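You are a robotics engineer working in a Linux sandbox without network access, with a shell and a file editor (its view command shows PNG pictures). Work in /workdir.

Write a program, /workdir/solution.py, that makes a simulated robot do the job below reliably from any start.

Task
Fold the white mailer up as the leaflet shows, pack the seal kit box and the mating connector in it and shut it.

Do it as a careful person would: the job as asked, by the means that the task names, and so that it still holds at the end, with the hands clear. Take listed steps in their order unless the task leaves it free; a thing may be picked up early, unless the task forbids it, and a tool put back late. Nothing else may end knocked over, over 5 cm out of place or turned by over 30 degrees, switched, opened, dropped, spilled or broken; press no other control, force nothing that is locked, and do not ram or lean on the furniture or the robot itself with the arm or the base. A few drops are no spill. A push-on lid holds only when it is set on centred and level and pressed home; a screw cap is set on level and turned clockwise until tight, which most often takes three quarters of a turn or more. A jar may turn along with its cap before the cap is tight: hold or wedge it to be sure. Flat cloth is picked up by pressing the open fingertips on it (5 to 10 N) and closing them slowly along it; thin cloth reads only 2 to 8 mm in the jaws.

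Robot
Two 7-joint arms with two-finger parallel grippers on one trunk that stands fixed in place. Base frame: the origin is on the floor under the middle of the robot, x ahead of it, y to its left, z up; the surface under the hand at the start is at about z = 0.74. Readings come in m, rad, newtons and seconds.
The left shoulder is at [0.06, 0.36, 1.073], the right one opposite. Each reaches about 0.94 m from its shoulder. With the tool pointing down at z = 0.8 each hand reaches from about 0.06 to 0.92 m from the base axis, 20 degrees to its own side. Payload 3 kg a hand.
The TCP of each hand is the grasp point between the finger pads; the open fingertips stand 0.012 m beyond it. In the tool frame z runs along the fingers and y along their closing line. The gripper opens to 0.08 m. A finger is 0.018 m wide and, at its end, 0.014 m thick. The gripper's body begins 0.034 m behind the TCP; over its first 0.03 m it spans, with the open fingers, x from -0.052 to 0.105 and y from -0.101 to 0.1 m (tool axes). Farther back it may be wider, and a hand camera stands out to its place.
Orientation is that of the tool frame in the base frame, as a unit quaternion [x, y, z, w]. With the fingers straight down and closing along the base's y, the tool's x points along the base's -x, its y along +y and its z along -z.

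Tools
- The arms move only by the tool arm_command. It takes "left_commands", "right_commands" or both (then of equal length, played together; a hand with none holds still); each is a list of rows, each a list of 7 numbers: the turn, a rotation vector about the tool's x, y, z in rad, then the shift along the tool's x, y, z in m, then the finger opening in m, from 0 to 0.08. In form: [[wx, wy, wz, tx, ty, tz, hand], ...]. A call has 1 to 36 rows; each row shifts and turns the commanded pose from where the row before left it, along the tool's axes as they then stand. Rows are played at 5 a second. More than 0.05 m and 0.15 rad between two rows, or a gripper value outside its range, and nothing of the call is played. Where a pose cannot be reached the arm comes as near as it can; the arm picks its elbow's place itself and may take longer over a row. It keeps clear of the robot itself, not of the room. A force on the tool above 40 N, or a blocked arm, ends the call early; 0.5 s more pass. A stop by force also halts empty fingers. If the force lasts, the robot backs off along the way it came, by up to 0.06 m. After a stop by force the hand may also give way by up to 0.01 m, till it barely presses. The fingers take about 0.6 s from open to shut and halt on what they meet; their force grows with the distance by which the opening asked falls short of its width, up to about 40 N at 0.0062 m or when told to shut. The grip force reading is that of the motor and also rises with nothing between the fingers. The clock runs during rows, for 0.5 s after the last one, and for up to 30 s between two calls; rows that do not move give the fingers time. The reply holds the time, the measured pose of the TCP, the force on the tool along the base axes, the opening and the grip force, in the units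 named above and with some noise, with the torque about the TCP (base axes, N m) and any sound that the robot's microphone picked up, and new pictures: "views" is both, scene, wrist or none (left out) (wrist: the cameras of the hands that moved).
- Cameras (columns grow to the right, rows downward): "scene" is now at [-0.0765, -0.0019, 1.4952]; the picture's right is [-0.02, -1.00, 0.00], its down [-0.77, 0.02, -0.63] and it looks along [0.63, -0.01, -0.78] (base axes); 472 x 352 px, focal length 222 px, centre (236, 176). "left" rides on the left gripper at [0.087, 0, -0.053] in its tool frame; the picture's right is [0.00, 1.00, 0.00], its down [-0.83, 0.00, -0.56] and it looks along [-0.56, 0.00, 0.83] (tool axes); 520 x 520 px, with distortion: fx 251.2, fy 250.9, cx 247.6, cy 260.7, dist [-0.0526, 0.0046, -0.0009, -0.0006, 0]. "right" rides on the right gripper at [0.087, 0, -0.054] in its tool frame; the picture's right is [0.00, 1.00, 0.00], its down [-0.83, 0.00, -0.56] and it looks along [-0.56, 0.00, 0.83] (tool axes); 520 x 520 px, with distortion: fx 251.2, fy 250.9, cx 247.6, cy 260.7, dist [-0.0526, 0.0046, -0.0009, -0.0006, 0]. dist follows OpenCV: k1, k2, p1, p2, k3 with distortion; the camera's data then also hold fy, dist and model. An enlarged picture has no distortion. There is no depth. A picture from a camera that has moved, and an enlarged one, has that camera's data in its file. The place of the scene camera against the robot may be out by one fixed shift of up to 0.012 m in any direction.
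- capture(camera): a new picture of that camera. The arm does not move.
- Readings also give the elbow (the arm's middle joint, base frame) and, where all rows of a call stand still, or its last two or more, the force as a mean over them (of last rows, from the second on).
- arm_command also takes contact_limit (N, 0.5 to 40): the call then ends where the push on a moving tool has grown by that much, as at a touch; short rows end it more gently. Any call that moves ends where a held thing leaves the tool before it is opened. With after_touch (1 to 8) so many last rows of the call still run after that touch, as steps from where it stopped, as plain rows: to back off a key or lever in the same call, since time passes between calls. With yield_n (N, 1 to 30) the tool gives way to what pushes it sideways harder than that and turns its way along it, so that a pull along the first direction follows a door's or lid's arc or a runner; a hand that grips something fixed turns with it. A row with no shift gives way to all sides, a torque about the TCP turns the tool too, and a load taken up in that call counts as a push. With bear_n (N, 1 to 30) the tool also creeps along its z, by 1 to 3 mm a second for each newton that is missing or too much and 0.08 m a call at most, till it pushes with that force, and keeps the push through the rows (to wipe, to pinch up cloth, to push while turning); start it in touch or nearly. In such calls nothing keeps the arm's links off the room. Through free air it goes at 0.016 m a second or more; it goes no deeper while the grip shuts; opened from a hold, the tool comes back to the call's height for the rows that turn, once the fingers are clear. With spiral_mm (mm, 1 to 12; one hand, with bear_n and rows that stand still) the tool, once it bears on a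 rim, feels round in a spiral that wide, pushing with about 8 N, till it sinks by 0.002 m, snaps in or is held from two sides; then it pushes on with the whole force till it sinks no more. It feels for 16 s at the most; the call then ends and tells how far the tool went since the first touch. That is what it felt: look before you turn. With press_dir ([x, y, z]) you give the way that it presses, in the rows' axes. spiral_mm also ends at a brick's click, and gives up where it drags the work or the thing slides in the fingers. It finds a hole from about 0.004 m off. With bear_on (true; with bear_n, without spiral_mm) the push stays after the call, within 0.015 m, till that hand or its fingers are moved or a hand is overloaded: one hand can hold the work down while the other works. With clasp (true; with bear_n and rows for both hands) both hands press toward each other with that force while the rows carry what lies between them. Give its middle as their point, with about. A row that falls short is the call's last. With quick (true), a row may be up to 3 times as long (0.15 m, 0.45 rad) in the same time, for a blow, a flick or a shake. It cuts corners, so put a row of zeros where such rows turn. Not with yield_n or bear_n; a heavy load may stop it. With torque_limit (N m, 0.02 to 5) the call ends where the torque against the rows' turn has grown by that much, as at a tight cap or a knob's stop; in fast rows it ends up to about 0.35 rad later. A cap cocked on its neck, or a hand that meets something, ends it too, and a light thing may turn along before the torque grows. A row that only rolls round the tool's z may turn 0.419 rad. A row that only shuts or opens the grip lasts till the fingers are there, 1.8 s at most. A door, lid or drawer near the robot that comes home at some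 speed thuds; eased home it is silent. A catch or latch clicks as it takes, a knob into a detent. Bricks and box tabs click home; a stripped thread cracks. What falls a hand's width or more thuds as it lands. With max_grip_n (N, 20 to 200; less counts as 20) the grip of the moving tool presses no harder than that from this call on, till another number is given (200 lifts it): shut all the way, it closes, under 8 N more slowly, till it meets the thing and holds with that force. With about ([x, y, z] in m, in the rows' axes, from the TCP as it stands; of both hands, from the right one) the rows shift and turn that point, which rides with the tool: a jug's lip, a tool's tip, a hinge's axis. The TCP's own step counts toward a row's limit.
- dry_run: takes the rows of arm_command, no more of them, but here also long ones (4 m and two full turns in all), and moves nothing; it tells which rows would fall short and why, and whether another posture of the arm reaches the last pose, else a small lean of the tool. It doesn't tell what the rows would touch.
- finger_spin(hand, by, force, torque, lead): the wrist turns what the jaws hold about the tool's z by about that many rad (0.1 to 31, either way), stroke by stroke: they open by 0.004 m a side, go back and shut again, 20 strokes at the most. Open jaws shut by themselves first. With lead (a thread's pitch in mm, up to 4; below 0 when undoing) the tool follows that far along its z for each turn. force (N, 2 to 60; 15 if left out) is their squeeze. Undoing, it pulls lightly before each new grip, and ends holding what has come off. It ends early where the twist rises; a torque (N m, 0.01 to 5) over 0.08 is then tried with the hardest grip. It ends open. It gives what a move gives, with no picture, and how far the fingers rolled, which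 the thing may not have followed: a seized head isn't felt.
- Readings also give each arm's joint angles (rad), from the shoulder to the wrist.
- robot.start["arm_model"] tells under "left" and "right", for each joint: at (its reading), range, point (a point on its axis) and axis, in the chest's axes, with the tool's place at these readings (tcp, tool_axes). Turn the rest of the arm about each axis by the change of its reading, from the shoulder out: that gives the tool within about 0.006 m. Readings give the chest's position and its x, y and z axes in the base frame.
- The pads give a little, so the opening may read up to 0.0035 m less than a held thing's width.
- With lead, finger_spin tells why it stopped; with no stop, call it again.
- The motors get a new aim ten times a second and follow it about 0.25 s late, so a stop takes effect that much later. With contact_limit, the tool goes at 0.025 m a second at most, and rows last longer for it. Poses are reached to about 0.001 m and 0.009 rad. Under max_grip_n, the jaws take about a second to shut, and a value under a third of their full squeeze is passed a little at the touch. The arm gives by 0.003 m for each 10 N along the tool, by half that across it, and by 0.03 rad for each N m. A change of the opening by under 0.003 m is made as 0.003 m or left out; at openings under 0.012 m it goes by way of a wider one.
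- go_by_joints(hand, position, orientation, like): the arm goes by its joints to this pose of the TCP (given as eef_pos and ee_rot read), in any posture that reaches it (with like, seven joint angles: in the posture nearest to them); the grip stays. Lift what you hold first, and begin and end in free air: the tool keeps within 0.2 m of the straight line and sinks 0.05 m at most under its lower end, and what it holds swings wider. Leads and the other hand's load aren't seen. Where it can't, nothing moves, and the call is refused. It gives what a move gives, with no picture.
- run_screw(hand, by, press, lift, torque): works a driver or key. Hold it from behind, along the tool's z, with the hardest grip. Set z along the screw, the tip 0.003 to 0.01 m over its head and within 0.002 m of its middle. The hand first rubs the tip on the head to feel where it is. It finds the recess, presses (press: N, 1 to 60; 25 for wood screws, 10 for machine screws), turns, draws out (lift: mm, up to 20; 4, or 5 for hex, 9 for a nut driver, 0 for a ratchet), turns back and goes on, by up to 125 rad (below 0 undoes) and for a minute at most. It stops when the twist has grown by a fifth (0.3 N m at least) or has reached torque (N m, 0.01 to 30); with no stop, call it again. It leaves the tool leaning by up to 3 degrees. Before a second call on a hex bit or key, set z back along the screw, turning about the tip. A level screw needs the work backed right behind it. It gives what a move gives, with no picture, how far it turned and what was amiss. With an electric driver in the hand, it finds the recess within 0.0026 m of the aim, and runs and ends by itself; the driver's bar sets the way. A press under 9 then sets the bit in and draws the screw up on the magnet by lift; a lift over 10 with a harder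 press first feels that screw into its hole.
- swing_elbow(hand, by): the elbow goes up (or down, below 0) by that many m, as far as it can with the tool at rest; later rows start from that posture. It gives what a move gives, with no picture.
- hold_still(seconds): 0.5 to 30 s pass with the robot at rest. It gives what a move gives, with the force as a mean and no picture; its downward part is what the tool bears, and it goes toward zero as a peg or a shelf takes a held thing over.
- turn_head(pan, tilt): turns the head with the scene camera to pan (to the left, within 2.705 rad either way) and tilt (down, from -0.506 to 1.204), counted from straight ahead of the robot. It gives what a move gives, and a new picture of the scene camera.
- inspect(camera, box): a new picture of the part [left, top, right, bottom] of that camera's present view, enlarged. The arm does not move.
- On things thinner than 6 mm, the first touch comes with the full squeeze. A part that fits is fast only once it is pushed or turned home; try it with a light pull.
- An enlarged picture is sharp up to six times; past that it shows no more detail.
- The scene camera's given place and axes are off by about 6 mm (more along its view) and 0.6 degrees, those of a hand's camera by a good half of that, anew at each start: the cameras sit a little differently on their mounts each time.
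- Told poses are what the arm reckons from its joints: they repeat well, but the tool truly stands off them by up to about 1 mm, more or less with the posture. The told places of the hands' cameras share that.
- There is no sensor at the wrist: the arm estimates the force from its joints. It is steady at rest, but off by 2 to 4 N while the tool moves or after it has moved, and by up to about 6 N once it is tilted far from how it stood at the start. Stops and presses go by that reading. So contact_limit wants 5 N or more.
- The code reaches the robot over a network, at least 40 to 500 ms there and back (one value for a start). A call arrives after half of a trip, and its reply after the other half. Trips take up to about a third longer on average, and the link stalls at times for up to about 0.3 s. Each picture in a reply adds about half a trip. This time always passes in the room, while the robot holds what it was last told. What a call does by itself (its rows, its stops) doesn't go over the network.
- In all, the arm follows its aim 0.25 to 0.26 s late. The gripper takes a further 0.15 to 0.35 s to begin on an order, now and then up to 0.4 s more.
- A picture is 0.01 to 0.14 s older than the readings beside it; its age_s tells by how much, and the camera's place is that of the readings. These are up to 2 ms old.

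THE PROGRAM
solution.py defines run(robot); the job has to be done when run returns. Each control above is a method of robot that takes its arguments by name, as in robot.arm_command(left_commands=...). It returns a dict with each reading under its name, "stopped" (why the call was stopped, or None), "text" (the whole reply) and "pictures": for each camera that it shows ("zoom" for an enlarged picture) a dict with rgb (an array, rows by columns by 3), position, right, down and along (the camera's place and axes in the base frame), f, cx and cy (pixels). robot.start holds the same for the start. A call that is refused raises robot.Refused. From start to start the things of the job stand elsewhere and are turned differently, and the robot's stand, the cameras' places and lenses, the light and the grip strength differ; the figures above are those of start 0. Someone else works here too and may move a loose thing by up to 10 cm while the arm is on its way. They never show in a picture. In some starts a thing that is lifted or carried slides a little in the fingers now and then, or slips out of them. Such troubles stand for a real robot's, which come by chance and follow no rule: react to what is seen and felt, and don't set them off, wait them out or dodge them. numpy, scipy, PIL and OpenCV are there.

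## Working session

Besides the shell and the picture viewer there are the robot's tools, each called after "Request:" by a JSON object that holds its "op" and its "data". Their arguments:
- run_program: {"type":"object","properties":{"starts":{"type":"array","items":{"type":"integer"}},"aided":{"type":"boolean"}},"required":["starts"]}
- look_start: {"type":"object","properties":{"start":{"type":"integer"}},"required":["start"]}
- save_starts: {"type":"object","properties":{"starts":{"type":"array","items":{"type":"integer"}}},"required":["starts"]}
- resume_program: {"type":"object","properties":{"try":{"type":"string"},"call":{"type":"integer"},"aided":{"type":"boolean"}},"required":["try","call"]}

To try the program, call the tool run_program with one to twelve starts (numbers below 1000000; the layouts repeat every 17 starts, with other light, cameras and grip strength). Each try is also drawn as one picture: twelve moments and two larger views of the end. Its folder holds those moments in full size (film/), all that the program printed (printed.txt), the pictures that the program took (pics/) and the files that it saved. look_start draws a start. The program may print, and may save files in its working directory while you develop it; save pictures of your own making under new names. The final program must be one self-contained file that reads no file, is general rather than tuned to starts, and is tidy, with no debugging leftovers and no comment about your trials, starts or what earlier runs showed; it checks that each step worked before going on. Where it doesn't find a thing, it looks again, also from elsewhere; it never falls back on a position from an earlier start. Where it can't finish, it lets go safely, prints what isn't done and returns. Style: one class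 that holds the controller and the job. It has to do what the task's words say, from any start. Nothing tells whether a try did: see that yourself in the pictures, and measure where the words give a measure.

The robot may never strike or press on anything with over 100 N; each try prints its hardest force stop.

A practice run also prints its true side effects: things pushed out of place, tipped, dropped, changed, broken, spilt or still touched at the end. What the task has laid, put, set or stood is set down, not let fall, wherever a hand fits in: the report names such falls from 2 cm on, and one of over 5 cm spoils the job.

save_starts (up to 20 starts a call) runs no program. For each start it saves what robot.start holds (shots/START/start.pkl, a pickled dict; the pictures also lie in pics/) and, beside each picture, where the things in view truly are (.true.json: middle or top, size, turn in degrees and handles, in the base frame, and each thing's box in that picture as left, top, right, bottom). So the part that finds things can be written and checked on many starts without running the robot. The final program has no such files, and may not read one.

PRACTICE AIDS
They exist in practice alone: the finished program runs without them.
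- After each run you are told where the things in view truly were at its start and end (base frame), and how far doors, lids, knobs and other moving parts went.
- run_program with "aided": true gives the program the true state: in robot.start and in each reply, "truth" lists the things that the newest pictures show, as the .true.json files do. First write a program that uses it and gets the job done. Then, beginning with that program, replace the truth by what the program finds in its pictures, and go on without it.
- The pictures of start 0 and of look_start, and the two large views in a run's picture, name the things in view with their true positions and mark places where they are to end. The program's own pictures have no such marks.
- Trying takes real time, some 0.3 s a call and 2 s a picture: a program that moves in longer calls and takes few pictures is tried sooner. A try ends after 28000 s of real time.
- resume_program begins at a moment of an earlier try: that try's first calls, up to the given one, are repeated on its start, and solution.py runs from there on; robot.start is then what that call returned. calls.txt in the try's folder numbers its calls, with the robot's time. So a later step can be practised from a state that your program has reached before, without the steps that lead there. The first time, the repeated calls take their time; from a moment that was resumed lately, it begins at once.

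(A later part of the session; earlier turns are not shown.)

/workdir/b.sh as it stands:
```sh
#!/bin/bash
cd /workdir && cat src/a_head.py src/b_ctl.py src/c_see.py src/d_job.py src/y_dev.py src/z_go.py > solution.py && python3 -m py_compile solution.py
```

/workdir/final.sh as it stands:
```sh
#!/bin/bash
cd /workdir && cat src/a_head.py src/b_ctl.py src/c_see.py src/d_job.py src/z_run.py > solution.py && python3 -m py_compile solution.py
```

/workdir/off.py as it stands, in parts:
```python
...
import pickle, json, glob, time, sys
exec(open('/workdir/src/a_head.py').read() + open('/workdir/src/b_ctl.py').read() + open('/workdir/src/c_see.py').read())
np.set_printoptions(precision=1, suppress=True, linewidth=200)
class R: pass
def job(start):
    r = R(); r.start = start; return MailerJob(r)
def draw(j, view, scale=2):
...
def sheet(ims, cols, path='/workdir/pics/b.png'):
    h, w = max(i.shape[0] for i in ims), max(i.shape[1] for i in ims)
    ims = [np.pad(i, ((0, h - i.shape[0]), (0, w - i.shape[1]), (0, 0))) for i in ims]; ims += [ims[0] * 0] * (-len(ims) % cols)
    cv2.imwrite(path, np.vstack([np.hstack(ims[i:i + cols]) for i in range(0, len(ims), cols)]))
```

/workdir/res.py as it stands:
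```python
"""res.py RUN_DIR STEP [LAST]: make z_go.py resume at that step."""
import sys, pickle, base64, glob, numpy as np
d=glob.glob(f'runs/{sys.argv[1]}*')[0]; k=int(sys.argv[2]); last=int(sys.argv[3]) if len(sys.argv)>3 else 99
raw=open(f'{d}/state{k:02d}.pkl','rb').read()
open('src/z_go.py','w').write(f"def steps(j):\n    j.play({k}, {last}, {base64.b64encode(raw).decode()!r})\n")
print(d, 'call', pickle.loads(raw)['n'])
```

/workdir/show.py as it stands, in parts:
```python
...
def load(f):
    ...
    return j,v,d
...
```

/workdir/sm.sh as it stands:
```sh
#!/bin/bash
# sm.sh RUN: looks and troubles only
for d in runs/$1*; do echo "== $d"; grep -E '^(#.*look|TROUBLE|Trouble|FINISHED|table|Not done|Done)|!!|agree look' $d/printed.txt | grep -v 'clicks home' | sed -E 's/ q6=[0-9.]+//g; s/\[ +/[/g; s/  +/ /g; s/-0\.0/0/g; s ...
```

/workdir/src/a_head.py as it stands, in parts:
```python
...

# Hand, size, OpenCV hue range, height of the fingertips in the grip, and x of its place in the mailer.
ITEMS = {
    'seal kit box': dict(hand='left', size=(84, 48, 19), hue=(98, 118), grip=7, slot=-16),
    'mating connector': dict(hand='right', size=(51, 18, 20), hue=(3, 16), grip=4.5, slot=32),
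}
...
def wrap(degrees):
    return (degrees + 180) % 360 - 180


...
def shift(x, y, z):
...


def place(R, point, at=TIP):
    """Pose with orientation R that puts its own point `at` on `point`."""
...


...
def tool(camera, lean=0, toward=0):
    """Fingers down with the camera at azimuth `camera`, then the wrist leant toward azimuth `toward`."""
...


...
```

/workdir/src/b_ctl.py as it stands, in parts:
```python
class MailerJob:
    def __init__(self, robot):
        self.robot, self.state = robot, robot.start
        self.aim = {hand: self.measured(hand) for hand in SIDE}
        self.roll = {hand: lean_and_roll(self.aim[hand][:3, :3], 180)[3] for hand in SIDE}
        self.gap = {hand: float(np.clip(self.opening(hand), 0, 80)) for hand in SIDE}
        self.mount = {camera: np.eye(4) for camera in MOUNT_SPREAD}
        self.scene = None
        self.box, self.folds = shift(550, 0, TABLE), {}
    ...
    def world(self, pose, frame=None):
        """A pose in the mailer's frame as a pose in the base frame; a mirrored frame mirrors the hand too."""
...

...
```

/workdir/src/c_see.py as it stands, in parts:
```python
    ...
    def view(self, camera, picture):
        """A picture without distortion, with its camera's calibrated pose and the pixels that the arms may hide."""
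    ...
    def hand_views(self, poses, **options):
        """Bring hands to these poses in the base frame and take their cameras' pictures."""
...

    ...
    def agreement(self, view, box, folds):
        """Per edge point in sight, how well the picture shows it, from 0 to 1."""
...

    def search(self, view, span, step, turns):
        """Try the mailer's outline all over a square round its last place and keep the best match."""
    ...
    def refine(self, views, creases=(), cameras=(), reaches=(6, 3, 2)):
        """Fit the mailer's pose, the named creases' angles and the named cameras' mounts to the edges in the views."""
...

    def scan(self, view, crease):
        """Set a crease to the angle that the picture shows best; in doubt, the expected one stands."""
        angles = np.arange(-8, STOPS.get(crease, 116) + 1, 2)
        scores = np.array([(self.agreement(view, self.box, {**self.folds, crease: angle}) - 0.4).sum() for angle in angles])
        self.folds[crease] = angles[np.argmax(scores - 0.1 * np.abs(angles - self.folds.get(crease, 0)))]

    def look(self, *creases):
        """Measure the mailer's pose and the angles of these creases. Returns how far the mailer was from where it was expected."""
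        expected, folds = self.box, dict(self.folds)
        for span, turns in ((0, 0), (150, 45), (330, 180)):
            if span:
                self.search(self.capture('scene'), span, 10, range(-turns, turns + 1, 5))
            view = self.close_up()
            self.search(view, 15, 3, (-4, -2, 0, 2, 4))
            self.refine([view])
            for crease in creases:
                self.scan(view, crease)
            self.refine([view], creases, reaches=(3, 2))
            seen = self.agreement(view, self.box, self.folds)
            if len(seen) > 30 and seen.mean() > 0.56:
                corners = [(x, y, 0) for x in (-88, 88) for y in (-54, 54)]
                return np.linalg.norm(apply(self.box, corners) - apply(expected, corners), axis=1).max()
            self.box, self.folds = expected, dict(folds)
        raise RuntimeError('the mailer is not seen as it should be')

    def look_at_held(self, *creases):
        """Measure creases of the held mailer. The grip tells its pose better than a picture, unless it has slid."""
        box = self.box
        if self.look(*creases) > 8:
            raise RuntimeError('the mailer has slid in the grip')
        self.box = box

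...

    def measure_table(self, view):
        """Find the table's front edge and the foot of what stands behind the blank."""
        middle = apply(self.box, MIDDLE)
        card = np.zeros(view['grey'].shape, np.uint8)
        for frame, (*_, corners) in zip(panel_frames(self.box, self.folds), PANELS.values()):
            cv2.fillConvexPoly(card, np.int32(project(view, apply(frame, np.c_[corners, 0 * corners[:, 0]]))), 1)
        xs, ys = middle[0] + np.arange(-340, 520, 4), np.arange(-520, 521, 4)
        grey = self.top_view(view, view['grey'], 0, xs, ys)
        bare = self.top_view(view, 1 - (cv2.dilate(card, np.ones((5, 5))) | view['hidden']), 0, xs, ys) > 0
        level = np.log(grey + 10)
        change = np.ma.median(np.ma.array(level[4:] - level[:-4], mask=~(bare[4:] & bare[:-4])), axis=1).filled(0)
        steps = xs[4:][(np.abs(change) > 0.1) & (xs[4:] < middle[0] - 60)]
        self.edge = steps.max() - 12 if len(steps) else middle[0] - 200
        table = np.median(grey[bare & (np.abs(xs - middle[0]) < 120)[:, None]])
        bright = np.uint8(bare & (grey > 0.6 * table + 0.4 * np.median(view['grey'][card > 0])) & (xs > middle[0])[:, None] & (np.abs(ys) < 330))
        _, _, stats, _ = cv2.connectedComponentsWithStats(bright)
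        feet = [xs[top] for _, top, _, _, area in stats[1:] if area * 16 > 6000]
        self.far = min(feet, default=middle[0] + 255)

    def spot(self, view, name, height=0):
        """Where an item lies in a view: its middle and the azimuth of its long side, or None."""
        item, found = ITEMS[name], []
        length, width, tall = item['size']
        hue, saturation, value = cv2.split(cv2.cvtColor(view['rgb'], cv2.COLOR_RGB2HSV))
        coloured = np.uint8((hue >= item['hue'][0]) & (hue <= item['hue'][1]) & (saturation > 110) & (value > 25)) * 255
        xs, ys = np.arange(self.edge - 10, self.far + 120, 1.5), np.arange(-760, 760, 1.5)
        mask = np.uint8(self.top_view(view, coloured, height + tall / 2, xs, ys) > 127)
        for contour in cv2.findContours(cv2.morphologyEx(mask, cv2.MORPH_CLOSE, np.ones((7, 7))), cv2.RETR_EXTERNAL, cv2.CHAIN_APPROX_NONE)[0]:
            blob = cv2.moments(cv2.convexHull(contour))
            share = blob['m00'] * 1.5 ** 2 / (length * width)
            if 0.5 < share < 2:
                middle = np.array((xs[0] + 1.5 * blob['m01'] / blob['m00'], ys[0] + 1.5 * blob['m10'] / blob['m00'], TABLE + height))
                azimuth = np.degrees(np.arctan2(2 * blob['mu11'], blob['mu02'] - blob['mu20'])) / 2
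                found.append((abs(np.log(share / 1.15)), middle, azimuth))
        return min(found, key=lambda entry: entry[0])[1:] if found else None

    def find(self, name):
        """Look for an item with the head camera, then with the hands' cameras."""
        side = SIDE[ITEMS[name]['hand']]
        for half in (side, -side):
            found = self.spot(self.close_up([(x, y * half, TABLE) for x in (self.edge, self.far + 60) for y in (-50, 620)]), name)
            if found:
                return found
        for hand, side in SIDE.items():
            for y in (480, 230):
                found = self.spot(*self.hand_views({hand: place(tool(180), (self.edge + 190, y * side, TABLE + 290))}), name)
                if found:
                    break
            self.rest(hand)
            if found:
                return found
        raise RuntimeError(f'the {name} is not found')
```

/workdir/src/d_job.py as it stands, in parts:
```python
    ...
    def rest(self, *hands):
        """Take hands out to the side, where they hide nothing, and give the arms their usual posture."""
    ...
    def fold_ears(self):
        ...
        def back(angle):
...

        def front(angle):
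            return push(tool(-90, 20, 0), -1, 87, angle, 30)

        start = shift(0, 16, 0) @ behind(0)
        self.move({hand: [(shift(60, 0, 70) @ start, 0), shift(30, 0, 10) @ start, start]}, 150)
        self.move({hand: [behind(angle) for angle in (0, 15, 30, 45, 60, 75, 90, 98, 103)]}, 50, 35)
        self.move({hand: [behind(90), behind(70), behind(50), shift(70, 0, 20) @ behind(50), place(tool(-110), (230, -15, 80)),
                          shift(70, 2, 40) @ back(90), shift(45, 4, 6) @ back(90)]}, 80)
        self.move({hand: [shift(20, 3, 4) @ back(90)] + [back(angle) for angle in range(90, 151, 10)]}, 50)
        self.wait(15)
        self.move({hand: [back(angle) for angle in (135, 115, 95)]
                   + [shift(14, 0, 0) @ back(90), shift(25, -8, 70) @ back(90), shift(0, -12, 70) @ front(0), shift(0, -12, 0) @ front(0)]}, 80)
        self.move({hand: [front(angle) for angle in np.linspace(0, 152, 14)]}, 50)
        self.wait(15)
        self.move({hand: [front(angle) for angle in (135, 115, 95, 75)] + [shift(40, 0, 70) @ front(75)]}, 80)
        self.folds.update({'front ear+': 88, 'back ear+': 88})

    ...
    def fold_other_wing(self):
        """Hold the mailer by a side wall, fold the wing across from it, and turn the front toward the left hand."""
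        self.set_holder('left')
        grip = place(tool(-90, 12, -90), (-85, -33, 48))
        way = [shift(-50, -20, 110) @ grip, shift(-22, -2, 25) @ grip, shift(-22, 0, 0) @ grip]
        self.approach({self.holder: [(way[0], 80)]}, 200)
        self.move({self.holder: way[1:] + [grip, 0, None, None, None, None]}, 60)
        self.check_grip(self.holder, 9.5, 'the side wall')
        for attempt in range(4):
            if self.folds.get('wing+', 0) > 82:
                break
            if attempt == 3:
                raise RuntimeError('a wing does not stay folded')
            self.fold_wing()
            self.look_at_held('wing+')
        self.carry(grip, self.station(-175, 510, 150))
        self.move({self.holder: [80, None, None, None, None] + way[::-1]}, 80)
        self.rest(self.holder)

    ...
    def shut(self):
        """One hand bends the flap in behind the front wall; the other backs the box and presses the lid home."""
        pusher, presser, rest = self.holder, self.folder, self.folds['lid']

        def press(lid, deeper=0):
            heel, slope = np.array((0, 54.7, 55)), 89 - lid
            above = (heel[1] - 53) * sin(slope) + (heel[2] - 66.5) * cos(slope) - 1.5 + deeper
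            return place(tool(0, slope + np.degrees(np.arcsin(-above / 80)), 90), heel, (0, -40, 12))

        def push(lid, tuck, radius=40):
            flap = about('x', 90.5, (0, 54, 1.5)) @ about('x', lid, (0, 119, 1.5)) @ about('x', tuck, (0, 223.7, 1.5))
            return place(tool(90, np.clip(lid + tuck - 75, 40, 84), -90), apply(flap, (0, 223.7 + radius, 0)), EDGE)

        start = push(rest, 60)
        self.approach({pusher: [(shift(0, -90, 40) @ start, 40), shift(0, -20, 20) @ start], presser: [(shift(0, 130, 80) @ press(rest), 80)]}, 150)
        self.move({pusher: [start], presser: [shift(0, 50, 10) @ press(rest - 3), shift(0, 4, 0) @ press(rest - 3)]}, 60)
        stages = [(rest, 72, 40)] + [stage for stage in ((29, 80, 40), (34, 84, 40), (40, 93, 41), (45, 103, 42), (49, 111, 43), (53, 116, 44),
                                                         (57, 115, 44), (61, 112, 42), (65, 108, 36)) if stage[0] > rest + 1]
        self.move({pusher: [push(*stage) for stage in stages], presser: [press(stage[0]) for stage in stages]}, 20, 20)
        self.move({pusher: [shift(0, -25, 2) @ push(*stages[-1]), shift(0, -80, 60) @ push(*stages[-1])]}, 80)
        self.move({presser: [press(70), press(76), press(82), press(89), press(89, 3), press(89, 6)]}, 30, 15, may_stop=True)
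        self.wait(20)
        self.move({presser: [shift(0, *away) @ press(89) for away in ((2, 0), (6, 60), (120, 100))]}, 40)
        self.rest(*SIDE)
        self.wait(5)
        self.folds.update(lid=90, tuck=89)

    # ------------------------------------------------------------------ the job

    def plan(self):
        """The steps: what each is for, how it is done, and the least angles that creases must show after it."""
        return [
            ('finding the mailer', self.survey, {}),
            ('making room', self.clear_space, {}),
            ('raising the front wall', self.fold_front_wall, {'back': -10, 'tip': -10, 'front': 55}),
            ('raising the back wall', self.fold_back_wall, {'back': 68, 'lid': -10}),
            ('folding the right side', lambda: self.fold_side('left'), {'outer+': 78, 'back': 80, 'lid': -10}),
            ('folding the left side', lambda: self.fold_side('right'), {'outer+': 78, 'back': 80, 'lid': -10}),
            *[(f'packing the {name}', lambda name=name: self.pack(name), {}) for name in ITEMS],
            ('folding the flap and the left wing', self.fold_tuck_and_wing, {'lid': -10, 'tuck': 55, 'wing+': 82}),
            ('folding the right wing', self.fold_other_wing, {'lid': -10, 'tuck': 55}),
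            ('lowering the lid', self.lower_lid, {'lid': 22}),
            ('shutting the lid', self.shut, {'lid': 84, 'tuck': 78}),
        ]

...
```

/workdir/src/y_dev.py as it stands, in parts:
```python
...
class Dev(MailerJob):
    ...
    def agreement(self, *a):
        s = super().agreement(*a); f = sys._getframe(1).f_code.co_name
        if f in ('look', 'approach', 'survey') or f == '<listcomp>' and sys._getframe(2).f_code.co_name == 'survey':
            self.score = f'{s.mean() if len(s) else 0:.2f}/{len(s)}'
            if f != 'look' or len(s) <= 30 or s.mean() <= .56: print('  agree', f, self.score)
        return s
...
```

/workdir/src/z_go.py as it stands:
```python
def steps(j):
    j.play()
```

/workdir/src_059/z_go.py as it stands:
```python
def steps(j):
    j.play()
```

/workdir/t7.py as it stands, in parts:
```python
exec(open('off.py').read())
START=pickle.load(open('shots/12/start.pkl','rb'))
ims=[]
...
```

View /workdir/pics/b.png

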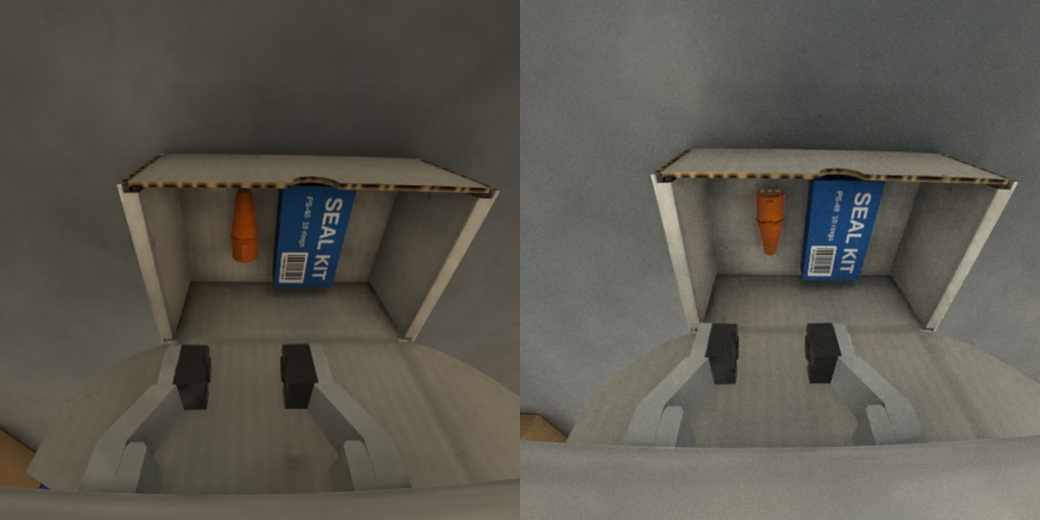

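```bash
cd /workdir && cp -r src src_060 && python3 - <<'E'
import re
def sub(f,a,b):
    s=open(f).read(); assert s.count(a)==1,(f,a,s.count(a)); open(f,'w').write(s.replace(a,b))
sub('src/a_head.py','''# Hand, size, OpenCV hue range, height of the fingertips in the grip, and x of its place in the mailer.''',
'''# Hand, size, range of its colour (OpenCV's HSV), height of the fingertips in the grip, and x of its place in the mailer.''')
sub('src/a_head.py',"hue=(98, 118)","colour=((98, 110, 25), (118, 255, 255))")
sub('src/a_head.py',"hue=(3, 16)","colour=((3, 135, 25), (14, 255, 255))")
sub('src/c_see.py','''        hue, saturation, value = cv2.split(cv2.cvtColor(view['rgb'], cv2.COLOR_RGB2HSV))
        coloured = np.uint8((hue >= item['hue'][0]) & (hue <= item['hue'][1]) & (saturation > 110) & (value > 25)) * 255
        xs, ys = np.arange(self.edge - 10, self.far + 120, 1.5), np.arange(-760, 760, 1.5)
''','''        coloured = cv2.inRange(cv2.cvtColor(view['rgb'], cv2.COLOR_RGB2HSV), *item['colour'])
        xs, ys = np.arange(self.edge - 80, 950, 1.5), np.arange(-860, 860, 1.5)
''')
sub('src/c_see.py','''                found.append((abs(np.log(share / 1.15)), middle, azimuth))
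''','''                if self.edge - 10 < middle[0] < min(self.far + 80, 840) and abs(middle[1]) < 760:
                    found.append((abs(np.log(share / 1.15)), middle, azimuth))
''')
sub('src/c_see.py',"for y in (-50, 620)]","for y in (-50, 700)]")
sub('src/c_see.py','''    def look(self, *creases):
''','''    def look(self, *creases, held=False):
''')
sub('src/c_see.py','''            self.search(view, 15, 3, (-4, -2, 0, 2, 4))
''','''            if span or not held:
                self.search(view, 15, 3, (-4, -2, 0, 2, 4))
''')
sub('src/c_see.py',"if self.look(*creases) > 8:","if self.look(*creases, held=True) > 8:")
sub('src/d_job.py',"[back(angle) for angle in range(90, 151, 10)]}, 50)","[back(angle) for angle in range(90, 151, 10)]}, 50, may_stop=True)")
sub('src/d_job.py',"self.look_at_held('wing+')","self.look_at_held('lid', 'wing+')")
sub('src/d_job.py','''        self.folds.update(lid=90, tuck=89)
''','''        self.folds.update(lid=90, tuck=89)
        self.look('lid', 'tuck')
        from_behind, = self.hand_views({presser: self.world(place(tool(90, 25, 90), (0, 70, 170)))})
        self.rest(presser)
        self.scan(from_behind, 'lid')
        if self.folds['lid'] < 86:
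            raise RuntimeError('the lid does not stay down')
''')
sub('src/d_job.py',"{'lid': 84, 'tuck': 78}","{'lid': 78, 'tuck': 76}")
sub('src/y_dev.py','''    def measure_table(self, view):''','''    def scan(self, view, crease):
        was = self.folds.get(crease, 0)
        super().scan(view, crease)
        if view['camera'] != 'scene':
            print('  hand scan', crease, round(was), '->', self.folds[crease], [round((self.agreement(view, self.box, {**self.folds, crease: a}) - .4).sum()) for a in range(78, 95, 2)])
            with open('handlook.pkl', 'wb') as f:
                pickle.dump(dict(view={k: v for k, v in view.items() if k != 'grey'}, box=self.box, folds=dict(self.folds), far=self.far, truth=None), f)
    def measure_table(self, view):''')
E
cat > /tmp/t.py <<'E'
exec(open('off.py').read())
New=MailerJob; NI=ITEMS
g={}; exec(open('src_060/a_head.py').read()+open('src_060/b_ctl.py').read()+open('src_060/c_see.py').read(),g)
st=pickle.load(open('shots/12/start.pkl','rb'))
r=R(); r.start=st
n=New(r); o=g['MailerJob'](r)
same=0
for d in sorted(glob.glob('runs/060_*'))+sorted(glob.glob('runs/059_*')):
    S=pickle.load(open(d+'/state01.pkl','rb'))
    for j in (n,o): j.edge,j.far,j.mount=S['edge'],S['far'],S['mount']
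    for f in sorted(glob.glob(d+'/pics/*.png')):
        p=json.load(open(f.replace('.png','.json'))); p['rgb']=cv2.imread(f)[:,:,::-1]
        cam=f.split('_')[-1][:-4].replace('zoom','scene')
        v=n.view(cam,p)
        for name in ITEMS:
            a,b=o.spot(v,name),n.spot(v,name)
            if (a is None)!=(b is None) or a and (np.abs(a[0]-b[0]).max()>2.5 or abs(wrap(2*(a[1]-b[1])))>8):
                print(f[5:].replace('/pics',''),name[:4],a and np.r_[a[0][:2],a[1]],b and np.r_[b[0][:2],b[1]])
            elif a: same+=1
print(same)
E
cat runs/060_start1/pics/243_right.json | head -c 600; echo; python3 /tmp/t.py > /tmp/o.txt; wc -l /tmp/o.txt; tail -1 /tmp/o.txt; grep -v ' None$' /tmp/o.txt | head -70
```

```text
{"position": [0.4051, -0.0132, 0.9231], "right": [-0.0132, 0.9999, 0.001], "down": [0.8263, 0.0103, 0.5631], "along": [0.563, 0.0081, -0.8264], "f": 251.2, "cx": 247.6, "cy": 260.7, "fy": 250.9, "dist": [-0.0526, 0.0046, -0.0009, -0.0006, 0], "model": "radial", "age_s": 0.083}
97 /tmp/o.txt
060_start9/288_zoom.png seal [536.2  13.3 -60.7] [535.3  13.7 -45.8]
060_start0/000_scene.png mati [ 453.7 -305.1  -37.5] [ 451.1 -304.2  -40.7]
060_start0/002_scene.png seal [671.4 241.9  55. ] [671.4 241.2  44.9]
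060_start0/003_scene.png seal [672.6 241.4  66.7] [672.2 240.6  57.5]
060_start0/007_left.png mati None [ 452.  -301.4  -54.4]
060_start0/307_zoom.png mati [525.5 -12.9  15.7] [528.6 -11.9   0.9]
060_start0/325_zoom.png mati [525.3 -17.5  73.2] [529.3 -12.1   1.2]
060_start0/327_zoom.png mati [525.2 -22.   74.4] [529.4 -13.1   3.1]
060_start0/335_zoom.png mati [525.9 -25.2  71.8] [530.  -13.2   0.3]
060_start0/340_zoom.png seal [530.8  17.8   3.4] [530.2  18.  -25.1]
060_start0/342_zoom.png seal [531.3  17.8  66.6] [531.2  17.8 -82.9]
060_start1/008_right.png seal [351.1 229.2 -47.1] [351.1 233.6 -53.2]
060_start1/243_right.png mati None [494.8 -12.1   1.7]
060_start1/249_zoom.png mati [498.6 -15.1  32.5] [502.  -11.9   1.1]
060_start1/251_zoom.png mati [500.7 -13.    5.8] [501.9 -11.9   0.9]
060_start1/253_zoom.png mati [500.5  -9.7 -11.2] [501.9 -11.8   0.8]
060_start1/270_zoom.png mati [500.2  -9.2 -12. ] [502.  -11.5   1.5]
060_start1/272_zoom.png mati [501.1 -10.6  -3.6] [502.  -11.5   1.5]
060_start1/287_zoom.png seal [532.4  14.2  61.9] [531.5  14.1  39.3]
060_start10/000_scene.png mati [ 977.3 -515.7  -85.6] [ 573.9 -586.5   -4.4]
060_start10/002_scene.png mati [976.3 356.5 -89.8] [ 572.7 -586.    -4.1]
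060_start10/004_zoom.png seal [506.7  47.  -71.4] [507.   46.9 -76.5]
060_start10/007_left.png mati [ 567.9 -585.7  -29.1] [ 567.6 -585.9  -24.6]
060_start10/017_scene.png mati [976.9 232.7  88.1] [ 572.6 -585.7   -4.1]
060_start10/018_zoom.png seal [506.7  46.9 -71.5] [507.   46.9 -76.4]
060_start10/039_zoom.png mati [ 974.6 -517.8  -83.4] [ 572.8 -585.1   -2.8]
060_start10/236_zoom.png mati [ 974.1 -519.9   85.7] [ 572.7 -584.7   -2.3]
060_start10/248_zoom.png mati [ 974.6 -522.6  -83.7] [ 572.8 -585.    -2.7]
060_start10/260_zoom.png mati [ 972.6 -519.4  -88.6] [ 572.7 -584.7   -2.3]
060_start10/272_zoom.png mati [ 973.8 -523.4  -85.1] [ 572.7 -584.8   -2.3]
060_start10/284_zoom.png mati [ 974.1 -523.3  -86.6] [ 572.7 -584.7   -2.3]
060_start13/003_scene.png mati [ 396.1 -351.1   43.3] [ 394.9 -350.7   47.7]
060_start13/008_right.png seal [343.4 352.7  -3.5] [343.2 352.9   1.7]
060_start13/011_right.png mati [ 839.1 -605.9  -67.1] [ 395.  -351.    48.7]
060_start13/015_scene.png mati [845.3 398.   81.4] [ 394.5 -350.6   48.5]
060_start13/244_right.png mati [515.3 -11.7   0.4] [517.8 -11.6  -0.3]
060_start13/247_zoom.png mati [524.2 -13.7   3.8] [526.5 -13.5  -1.6]
060_start13/265_zoom.png mati [524.7 -24.7  77.8] [527.6 -12.   -1.5]
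060_start13/267_zoom.png mati [526.3  -9.2 -16.6] [527.8 -12.1  -1.3]
060_start13/275_zoom.png mati [525.4 -19.4  72.3] [528.1 -11.9  -0.5]
060_start13/279_zoom.png mati [727.6 -45.4  87.7] [529.5 -11.2  -0.5]
060_start13/281_zoom.png mati [526.5 -24.   70.2] [529.8 -11.5  -1.9]
060_start13/290_zoom.png seal [527.9  10.9   1.4] [527.9  10.8 -11.4]
060_start15/000_right.png mati [989.6 342.1  47.8] [ 661.  -404.5  -39.7]
060_start15/002_scene.png mati [ 665.3 -404.   -34.5] [ 660.3 -402.7  -40.1]
060_start15/003_scene.png mati [ 665.5 -404.1  -35.3] [ 661.2 -403.5  -37.7]
060_start15/011_right.png mati [ 988.4 -604.9  -75.7] [ 662.5 -403.8  -42.7]
060_start15/015_scene.png mati [ 663.  -403.2  -40.4] [ 660.  -402.7  -41. ]
060_start15/038_zoom.png mati [ 985.7 -464.3  -80.2] [ 661.  -402.2  -40.5]
060_start15/233_right.png mati [516.2 -12.3   0.6] [519.6 -12.    0.2]
060_start15/255_zoom.png mati [528.6 -11.6  -5.6] [529.2 -12.4  -0.4]
060_start15/272_zoom.png seal [534.9  17.7  77.6] [533.7  17.6  63.7]
060_start16/000_scene.png mati [ 532.7 -467.3   -4. ] [ 533.9 -467.2    2. ]
060_start16/004_scene.png mati [ 535.  -466.2   -5. ] [ 532.3 -465.1   -0.9]
060_start16/016_scene.png mati [ 534.9 -466.    -5.3] [ 534.6 -465.5    1.5]
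060_start16/274_zoom.png seal [528.5  14.3  10. ] [527.9  14.1   1.8]
060_start8/003_scene.png mati [ 483.3 -375.9  -18.7] [ 482.1 -375.6  -14.5]
060_start8/007_left.png mati None [ 481.9 -376.5   -4.8]
060_start8/008_right.png seal [643.3 185.2  74.5] [641.4 182.1  83.6]
060_start8/015_scene.png mati [ 483.3 -375.9  -18.7] [ 482.1 -375.6  -14.5]
060_start8/252_right.png mati [510.3 -13.    7.5] [515.3 -11.5   1.8]
060_start8/290_zoom.png seal [530.5  11.7  13.2] [530.   11.4  18.3]
060_start9/000_scene.png mati [ 666.5 -337.5  -53.7] [ 663.2 -338.   -58.6]
060_start9/002_scene.png mati [ 665.5 -337.5  -58.2] [ 664.4 -338.8  -52.5]
060_start9/003_scene.png mati [ 665.5 -337.5  -58.2] [ 663.  -338.3  -59.8]
060_start9/288_zoom.png seal [536.2  13.3 -60.7] [535.3  13.7 -45.8]Traceback (most recent call last):
  File "/tmp/t.py", line 9, in <module>
    S=pickle.load(open(d+'/state01.pkl','rb'))
                  ~~~~^^^^^^^^^^^^^^^^^^^^^^^
FileNotFoundError: [Errno 2] No such file or directory: 'runs/059_start1/state01.pkl'
```

```bash
cd /workdir && grep ' None$' /tmp/o.txt | awk '{print $1,$2,$3,$4,$5}' | tr '\n' ';' | cut -c1-1800; ./b.sh; python3 ev.py '060*' | cut -c1-220
```

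```text
060_start10/000_left.png mati [972.8 219.7 88.8];060_start10/011_left.png mati [ 971.3 -507.3;060_start10/019_zoom.png mati [977.6 391. 89.;060_start10/038_zoom.png mati [973.4 207.3 -84.4];060_start10/101_zoom.png mati [966.5 239.4 89.6];060_start10/217_zoom.png mati [977.1 372.7 89.7];060_start10/232_left.png mati [482. -43.9 -89.5];060_start10/239_right.png mati [ 977.5 -556.2;060_start10/241_right.png mati [ 977.3 -555.1;060_start10/251_right.png mati [ 977.3 -556.;060_start10/253_right.png mati [ 977.4 -556.6;060_start10/263_right.png mati [ 977.5 -555.1;060_start10/266_right.png mati [ 977.3 -554.5;060_start10/275_right.png mati [ 977.3 -555.5;060_start10/277_right.png mati [ 977.3 -555.3;060_start10/288_right.png mati [ 977.5 -555.7;060_start10/290_right.png mati [ 977.3 -555.1;060_start13/000_right.png mati [ 847. -637.;060_start13/096_zoom.png mati [837.9 305.1 10.8];060_start13/099_zoom.png mati [837.8 304.7 4.4];060_start13/111_zoom.png mati [837.7 303.5 9.5];060_start13/209_zoom.png mati [837.9 298.2 3.7];060_start13/219_zoom.png mati [837.9 298.4 4.8];060_start13/228_zoom.png mati [838.3 298.7 4.;060_start13/238_zoom.png mati [838.6 298.6 5.1];060_start13/294_zoom.png mati [477.2 -0.1 83.;060_start13/296_zoom.png mati [477.7 -0.6 81.6];060_start15/017_zoom.png mati [989.5 400.1 -1.7];060_start15/037_zoom.png mati [989.3 349.1 15.7];060_start8/299_zoom.png mati [477.4 5.2 77.6];060_start9/008_right.png mati [ 658.7 -325.4;060_start9/010_left.png mati [ 921.3 -414.4;
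:                                            n= 8 mean [ 5.1 -1.3 -0.1] max [15.6 12.4  0.8] agree 0.42..0.89 pts 392
s0:                                          n= 8 mean [-0.3 -0.3 -0.1] max [0.8 0.9 0.7] agree 0.95..0.96 pts 392
s1:                                          n=11 mean [-0.3 -0.2 -0.3] max [0.8 1.  0.7] agree 0.95..0.96 pts 392
lay_out:                                     n=29 mean [-0.1 -1.  -0.1] max [2.3 2.5 0.8] agree 0.94..0.97 pts 248
s2:back,tip,front                            n=16 mean [-0.8  0.2 -0.2] max [1.8 1.9 0.6] agree 0.94..0.96 pts 406 back=[ 0  0  0  0  0  0  0  0  0  0  0  0  0 -1  0  0] tip=[ 1  1 -1  0 -1  0 -1  0 -1  0 -1  0 -1  0  1 
s3:back,lid                                  n=16 mean [-0.9 -0.8 -0.1] max [1.9 2.7 0.5] agree 0.82..0.90 pts 256 back=[1 1 1 1 1 1 1 1 1 1 1 1 1 1 2 1] lid=[ 1 -1  0 -1  0 -1  1 -1  0 -1  0 -1  0 -1 -1 -1]
s4*:                                         n= 8 mean [-0.6 -0.5 -0.1] max [2.  2.1 0.6] agree 0.65..0.73 pts 269
s4*:back,front ear+,back ear+                n= 8 mean [-1.3 -0.8  0.1] max [2.3 2.1 0.6] agree 0.86..0.89 pts 251 back=[1 1 1 1 1 1 1 2] front ear+=[1 1 2 2 2 2 2 2] back ear+=[1 2 1 2 2 1 1 1]
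s4:outer+,back,lid                           n=16 mean [-0.1 -0.1  0.2] max [2.  2.  0.9] agree 0.76..0.87 pts 272 outer+=[ 0  1  0  1  0  1  0  1  0  1  0  1  0  1 -1  1] back=[ 0  0 -1  0 -1  0 -1  0 -1  0 -1  0 -1  0 
s5*:                                         n= 9 mean [ 0.1 -0.3 -0.1] max [0.9 1.3 0.6] agree 0.79..0.83 pts 266
s5:outer+,back,lid                           n=17 mean [ 0.1 -0.4  0. ] max [1.8 2.3 0.7] agree 0.79..0.86 pts 276 outer+=[ 0  0  0 -1  0  0  0  0  0  0  0  0  0  0  0  0 -1] back=[2 1 1 1 2 1 2 2 1 2 1 2 1 2 1 2 1] lid=
s5*:back,front ear+,back ear+                n= 8 mean [ 0.1 -0.4  0.1] max [1.  1.8 0.6] agree 0.82..0.88 pts 244 back=[1 0 0 0 1 1 1 1] front ear+=[3 4 3 1 3 3 3 4] back ear+=[0 4 2 0 1 2 1 4]
s6:                                          n=17 mean [-0.9 -0.6 -0.1] max [1.9 2.3 0.7] agree 0.80..0.87 pts 284
s7:                                          n=19 mean [-0.5 -0.6  0. ] max [1.9 2.6 0.8] agree 0.80..0.87 pts 179
s8:lid,tuck,wing+                            n=14 mean [-0.1 -1.   0. ] max [2.  2.8 0.7] agree 0.74..0.84 pts 235 lid=[-1 -1 -1 -1 -2 -1 -1 -1 -1 -1 -1 -1 -2 -1] tuck=[ 1  0 -1 -1  1  1  0  0  0 -1  0 -1  0 -1] wing+=[ 
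s9*:wing+                                    n= 7 mean [-0.8 -2.6 -0.2] max [ 1.7 12.6  0.7] agree 0.59..0.81 pts 181 wing+=[2 2 1 2 2 0 2]
s9:lid,tuck                                  n=16 mean [ 0.2 -0.2 -0.4] max [1.9 2.  1.7] agree 0.69..0.83 pts 148 lid=[-1 -2 -2 -3  0 -1 -1 -2 -2 -2 -2 -3 -2  0 -2 -4] tuck=[ 3  4  2  7  1 -1  3  4  3  4  3  7  2 -1  2 
s10:lid                                      n=14 mean [ 0.8  0.3 -0.4] max [2.2 1.  0.7] agree 0.82..0.93 pts 183 lid=[1 2 1 1 1 2 1 1 1 1 1 2 1 1]
s11:lid,tuck                                 n=10 mean [ 1.  -0.8 -0.1] max [2.  2.2 1. ] agree 0.69..0.82 pts 181 lid=[ 1 -7 -5 -8 -8 -8  1 -3  1 -5] tuck=[ 0  2  0  2  2  2  0  0 -7  0]
```

```bash
cd /workdir && python3 res.py 060_start10 7 && ./b.sh
```

```text
runs/060_start10 call 196
```

Request:
{"op": "resume_program", "data": {"try": "060_start10", "call": 196, "aided": true}}

```text
start 10: the program ran to its end; ended at 904 s after 74 calls; force stops 1, the hardest at 40 N; side effects: none; picture: runs/061_start10/film.png
truly, at the start (base frame, m): white mailer middle [0.523, -0.175, 0.741], turned -121.0 degrees; seal kit box middle [0.505, 0.056, 0.749], turned 97.0 degrees; white mailer inside top [0.526, -0.177, 0.743], turned -121.0 degrees; mating connector middle [0.571, -0.587, 0.75], turned 96.0 degrees; white mailer left front ear middle [0.506, -0.038, 0.741], turned to -0.0 degrees (shut 90.0, open 0.0); white mailer right inner wall middle [0.423, -0.34, 0.741], turned to 0.0 degrees (shut 90.0, open 0.0); white mailer right wall top middle [0.442, -0.309, 0.741], turned to 0.0 degrees (shut 90.0, open 0.0); white mailer left outer wall middle [0.585, -0.072, 0.741], turned to -0.0 degrees (shut 90.0, open 0.0); white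 mailer left wall top middle [0.604, -0.041, 0.741], turned to 0.0 degrees (shut 90.0, open 0.0); white mailer left inner wall middle [0.622, -0.011, 0.741], turned to 0.0 degrees (shut 90.0, open 0.0); white mailer front wall middle [0.449, -0.131, 0.741], turned to 0.0 degrees (shut 90.0, open 0.0); white mailer right outer wall middle [0.46, -0.279, 0.741], turned to -0.0 degrees (shut 90.0, open 0.0); white mailer right back ear middle [0.539, -0.312, 0.741], turned to 0.0 degrees (shut 90.0, open 0.0); white mailer right front ear middle [0.394, -0.224, 0.741], turned to -0.0 degrees (shut 90.0, open 0.0); white mailer left back ear middle [0.652, -0.126, 0.741], turned to 0.0 degrees (shut 90.0, open 0.0); white mailer right lid wing middle [0.617, -0.35, 0.741], turned to 0.0 degrees (shut 90.0, open 0.0)
truly, at the end (base frame, m): white mailer middle [0.51, 0.004, 0.741], turned -175.0 degrees; seal kit box middle [0.52, 0.006, 0.752], turned 96.0 degrees; white mailer inside top [0.51, 0.0, 0.743], turned -175.0 degrees; white mailer front wall middle [0.505, 0.059, 0.774], turned to 89.2 degrees (shut 90.0, open 0.0); white mailer tuck flap middle [0.505, 0.056, 0.773], turned to 88.3 degrees (shut 90.0, open 0.0); white mailer back wall middle [0.514, -0.049, 0.774], turned to 91.2 degrees (shut 90.0, open 0.0); white mailer right back ear middle [0.427, -0.032, 0.772], turned to 89.5 degrees (shut 90.0, open 0.0); white mailer right front ear middle [0.422, 0.027, 0.773], turned to 89.5 degrees (shut 90.0, open 0.0); white mailer left front ear middle [0.592, 0.042, 0.773], turned to 89.5 degrees (shut 90.0, open 0.0); white mailer lid middle [0.51, 0.004, 0.804], turned to 91.4 degrees (shut 90.0, open 0.0); white mailer right wall top middle [0.425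, -0.003, 0.807], turned to 88.3 degrees (shut 90.0, open 0.0); white mailer left wall top middle [0.595, 0.012, 0.807], turned to 89.9 degrees (shut 90.0, open 0.0); white mailer right lid wing middle [0.436, -0.003, 0.78], turned to 98.0 degrees (shut 90.0, open 0.0); white mailer right inner wall middle [0.429, -0.003, 0.775], turned to 91.1 degrees (shut 90.0, open 0.0); white mailer right outer wall middle [0.421, -0.003, 0.774], turned to 89.6 degrees (shut 90.0, open 0.0); white mailer left lid wing middle [0.582, 0.009, 0.781], turned to 100.3 degrees (shut 90.0, open 0.0)
truly, parts that move: white mailer left front ear turns from 90 (shut) to 0 (open) degrees: -0 at the start, -0 to 151.3 on the way, 89.5 at the end; white mailer right inner wall turns from 90 (shut) to 0 (open) degrees: 0 at the start, 0 to 120.6 on the way, 91.1 at the end; white mailer right wall top turns from 90 (shut) to 0 (open) degrees: 0 at the start, 0 to 89.9 on the way, 88.3 at the end; white mailer left outer wall turns from 90 (shut) to 0 (open) degrees: -0 at the start, -0 to 90.4 on the way, 89.6 at the end; white mailer left wall top turns from 90 (shut) to 0 (open) degrees: 0 at the start, -0.3 to 99.2 on the way, 89.9 at the end; white mailer left inner wall turns from 90 (shut) to 0 (open) degrees: 0 at the start, 0 to 105.3 on the way, 89.5 at the end; white mailer front wall turns from 90 (shut) to 0 (open) degrees: 0 at the start, 0 to 130.2 on the way, 89.2 at the end; white mailer right outer wall turns from 90 (shut) to 0 (open) degrees: -0 at the start, -0 to 90.4 on the way, 89.6 at the end
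```

```bash
cd /workdir; W=220 ./sm.sh 061; grep -n "hand scan\|spot" runs/061_start10/printed.txt | cut -c1-200; ls runs/061_start10/pics | grep right.png
```

```text
== runs/061_start10
#216 look2 s7 0.81/311 moved=0.9 at=[520.9 20.2] -90 off(-1.8,-1.9,0.2) | 
#233 look4 s8 0.82/364 moved=2.1 at=[521.6 21.1] -90 off(1.9,-1.6,-0.1) lid=-2/nan tuck=66/66 wing+=102/100 | tf=66 w+=100
#242 look6 s9* 0.82/228 moved=2.4 at=[521.4 18.8] -90 off(-2.1,-1.4,0.1) lid=-2/-1 wing+=100/nan | bw=89 fw=89 tf=66 w-=101
#247 look7 s9 0.76/288 moved=1.5 at=[510.8 -0.6] -175 off(1.0,-2.0,0.1) lid=-2/-1 tuck=69/66 | bw=90 fw=90 tf=66 w+=98 w-=101
#253 look9 s10 0.89/223 moved=1.8 at=[511.6 -1.8] -175 off(1.5,-1.1,-0.4) lid=33/32 | fw=90 lid=32 tf=67 w+=98 w-=100
#266 look11 shut 0.81/203 moved=4.8 at=[510.8 2.5] -175 off(0.9,-1.9,0.2) lid=92/91 tuck=83/88 | bw=91 fw=89 lid=91 tf=88 w+=98
#270 look12 s11 0.79/208 moved=0.2 at=[511. 2.6] -175 off(1.1,-1.8,0.2) lid=92/91 tuck=84/88 | bw=91 fw=89 lid=91 tf=88 w+=98
FINISHED
2:#198 spot mating connector scene [ 573.  -584.6] [ 2.   2.4 -9.5] (0.75, 0, array([606.3,  52.1]))
5:#201 spot mating connector right [ 574.4 -586.4] [ 3.4  0.6 -1.3] (0.75, 0, array([606.3,  52.1]))
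16:#212 spot mating connector right [519.6 -10.8] [4.6 0.2 0.4] (0.753, 0, array([30.4, -5.5]))
70:  hand scan lid 92 -> 90 [-26, -26, -25, -24, -23, -15, -15, -19, -21]
242_right.png
253_right.png
315_right.png
```

```bash
cd /workdir && cat > /tmp/t.py <<'E'
exec(open('off.py').read())
d=pickle.load(open('runs/061_start10/handlook.pkl','rb')); v=d['view']; v['grey']=np.float32(v['rgb'].mean(2))
j=job(pickle.load(open('shots/12/start.pkl','rb'))); j.box,j.folds,j.far=d['box'],dict(d['folds']),d['far']
a=draw(j,v,1.4); j.folds['lid']=82; b=draw(j,v,1.4)
sheet([a,b],2)
E
python3 /tmp/t.py
```

```text
(no output)
```

View /workdir/pics/b.png

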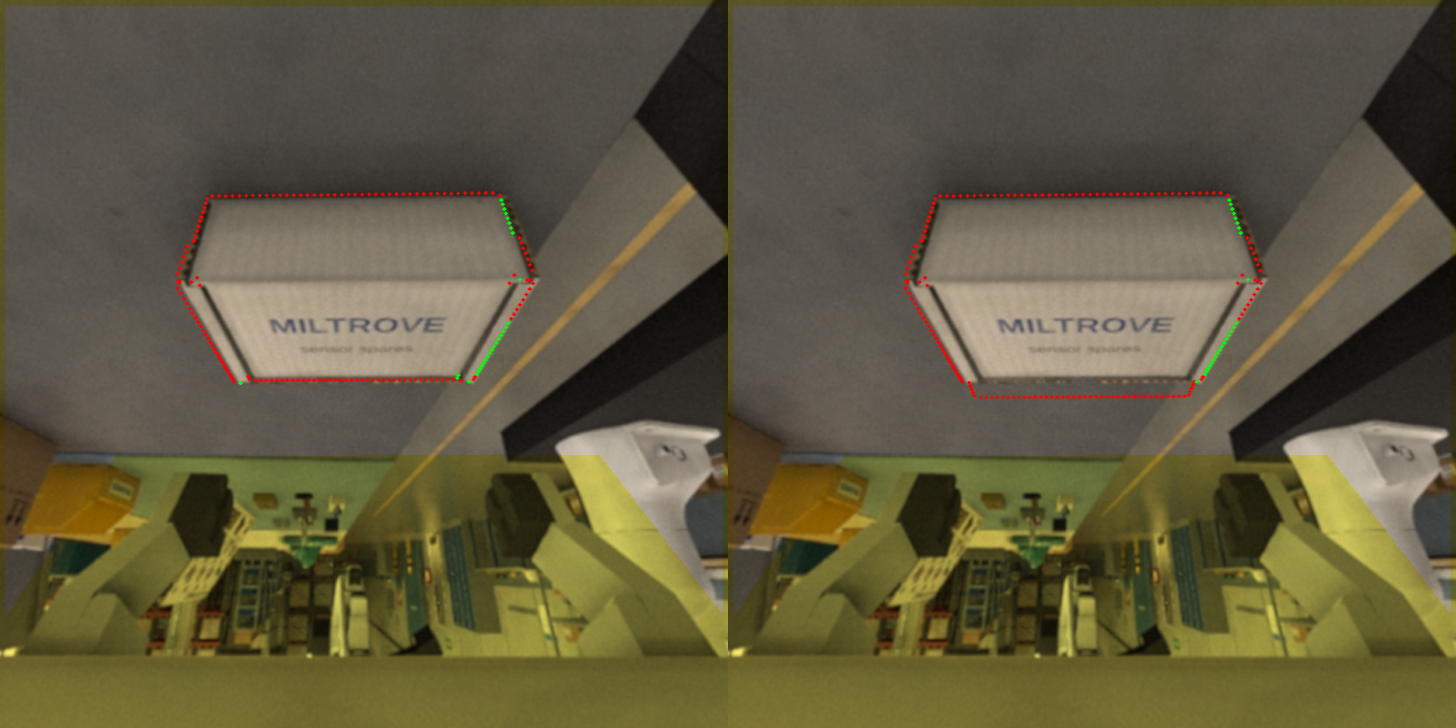

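```bash
cd /workdir && python3 - <<'E'
def sub(f,a,b):
    s=open(f).read(); assert s.count(a)==1,(f,a,s.count(a)); open(f,'w').write(s.replace(a,b))
sub('src/c_see.py','''    def look(self, *creases, held=False):
''','''    def fit(self, view, *creases):
        """Fit the mailer's pose and these creases to one view. Returns whether the view bears the result out."""
        self.refine([view])
        for crease in creases:
            self.scan(view, crease)
        self.refine([view], creases, reaches=(3, 2))
        seen = self.agreement(view, self.box, self.folds)
        return len(seen) > 30 and seen.mean() > 0.56

    def look(self, *creases, held=False):
''')
sub('src/c_see.py','''            self.refine([view])
            for crease in creases:
                self.scan(view, crease)
            self.refine([view], creases, reaches=(3, 2))
            seen = self.agreement(view, self.box, self.folds)
            if len(seen) > 30 and seen.mean() > 0.56:
''','''            if self.fit(view, *creases):
''')
sub('src/d_job.py',"        self.scan(from_behind, 'lid')\n","        self.fit(from_behind, 'lid')\n")
sub('src/y_dev.py',"if f in ('look', 'approach', 'survey')","if f in ('fit', 'approach', 'survey')")
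sub('src/y_dev.py',"if f != 'look' or","if f != 'fit' or")
E
sed -i "s/agree look/agree fit/" sm.sh
cat > /tmp/t.py <<'E'
exec(open('off.py').read())
d=pickle.load(open('runs/061_start10/handlook.pkl','rb')); v=d['view']; v['grey']=np.float32(v['rgb'].mean(2))
for lid in (92,84,78):
  for off in ((0,0),(3,3),(-3,-3),(3,-3),(-3,3)):
    j=job(pickle.load(open('shots/12/start.pkl','rb'))); j.box,j.folds,j.far=d['box']@shift(*off,0),dict(d['folds'],lid=lid),d['far']
    ok=j.fit(v,'lid'); print(lid,off,ok,round(j.folds['lid'],1),(np.linalg.inv(d['box'])@j.box)[:2,3],round(j.agreement(v,j.box,j.folds).mean(),2))
E
python3 /tmp/t.py
```

```text
92 (0, 0) True 92.3 [ 2.2 -2.3] 0.67
92 (3, 3) True 92.3 [ 2.2 -2.3] 0.67
92 (-3, -3) True 92.3 [ 2.2 -2.3] 0.67
92 (3, -3) True 92.3 [ 2.2 -2.3] 0.67
92 (-3, 3) True 92.3 [ 2.2 -2.3] 0.67
84 (0, 0) True 92.3 [ 2.2 -2.3] 0.67
84 (3, 3) True 92.3 [ 2.2 -2.3] 0.67
84 (-3, -3) True 92.3 [ 2.2 -2.3] 0.67
84 (3, -3) True 92.3 [ 2.2 -2.3] 0.67
84 (-3, 3) True 92.3 [ 2.2 -2.3] 0.67
78 (0, 0) True 92.3 [ 2.2 -2.3] 0.67
78 (3, 3) True 92.3 [ 2.2 -2.3] 0.67
78 (-3, -3) True 92.3 [ 2.2 -2.3] 0.67
78 (3, -3) True 92.3 [ 2.2 -2.3] 0.67
78 (-3, 3) True 92.3 [ 2.2 -2.3] 0.67
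```

```bash
cd /workdir && printf 'def steps(j):\n    j.play()\n' > src/z_go.py && ./final.sh && wc solution.py && python3 -m pyflakes solution.py 2>&1 | head; tail -8 solution.py
```

```text
 1097  7185 60805 solution.py
python3.13: No module named pyflakes
            self.withdraw()
        except (RuntimeError, self.robot.Refused) as trouble:
            print(f'Trouble in withdrawing: {trouble}')
        print('Not done: ' + ', '.join(what for what, *_ in plan))


def run(robot):
    MailerJob(robot).work()
```

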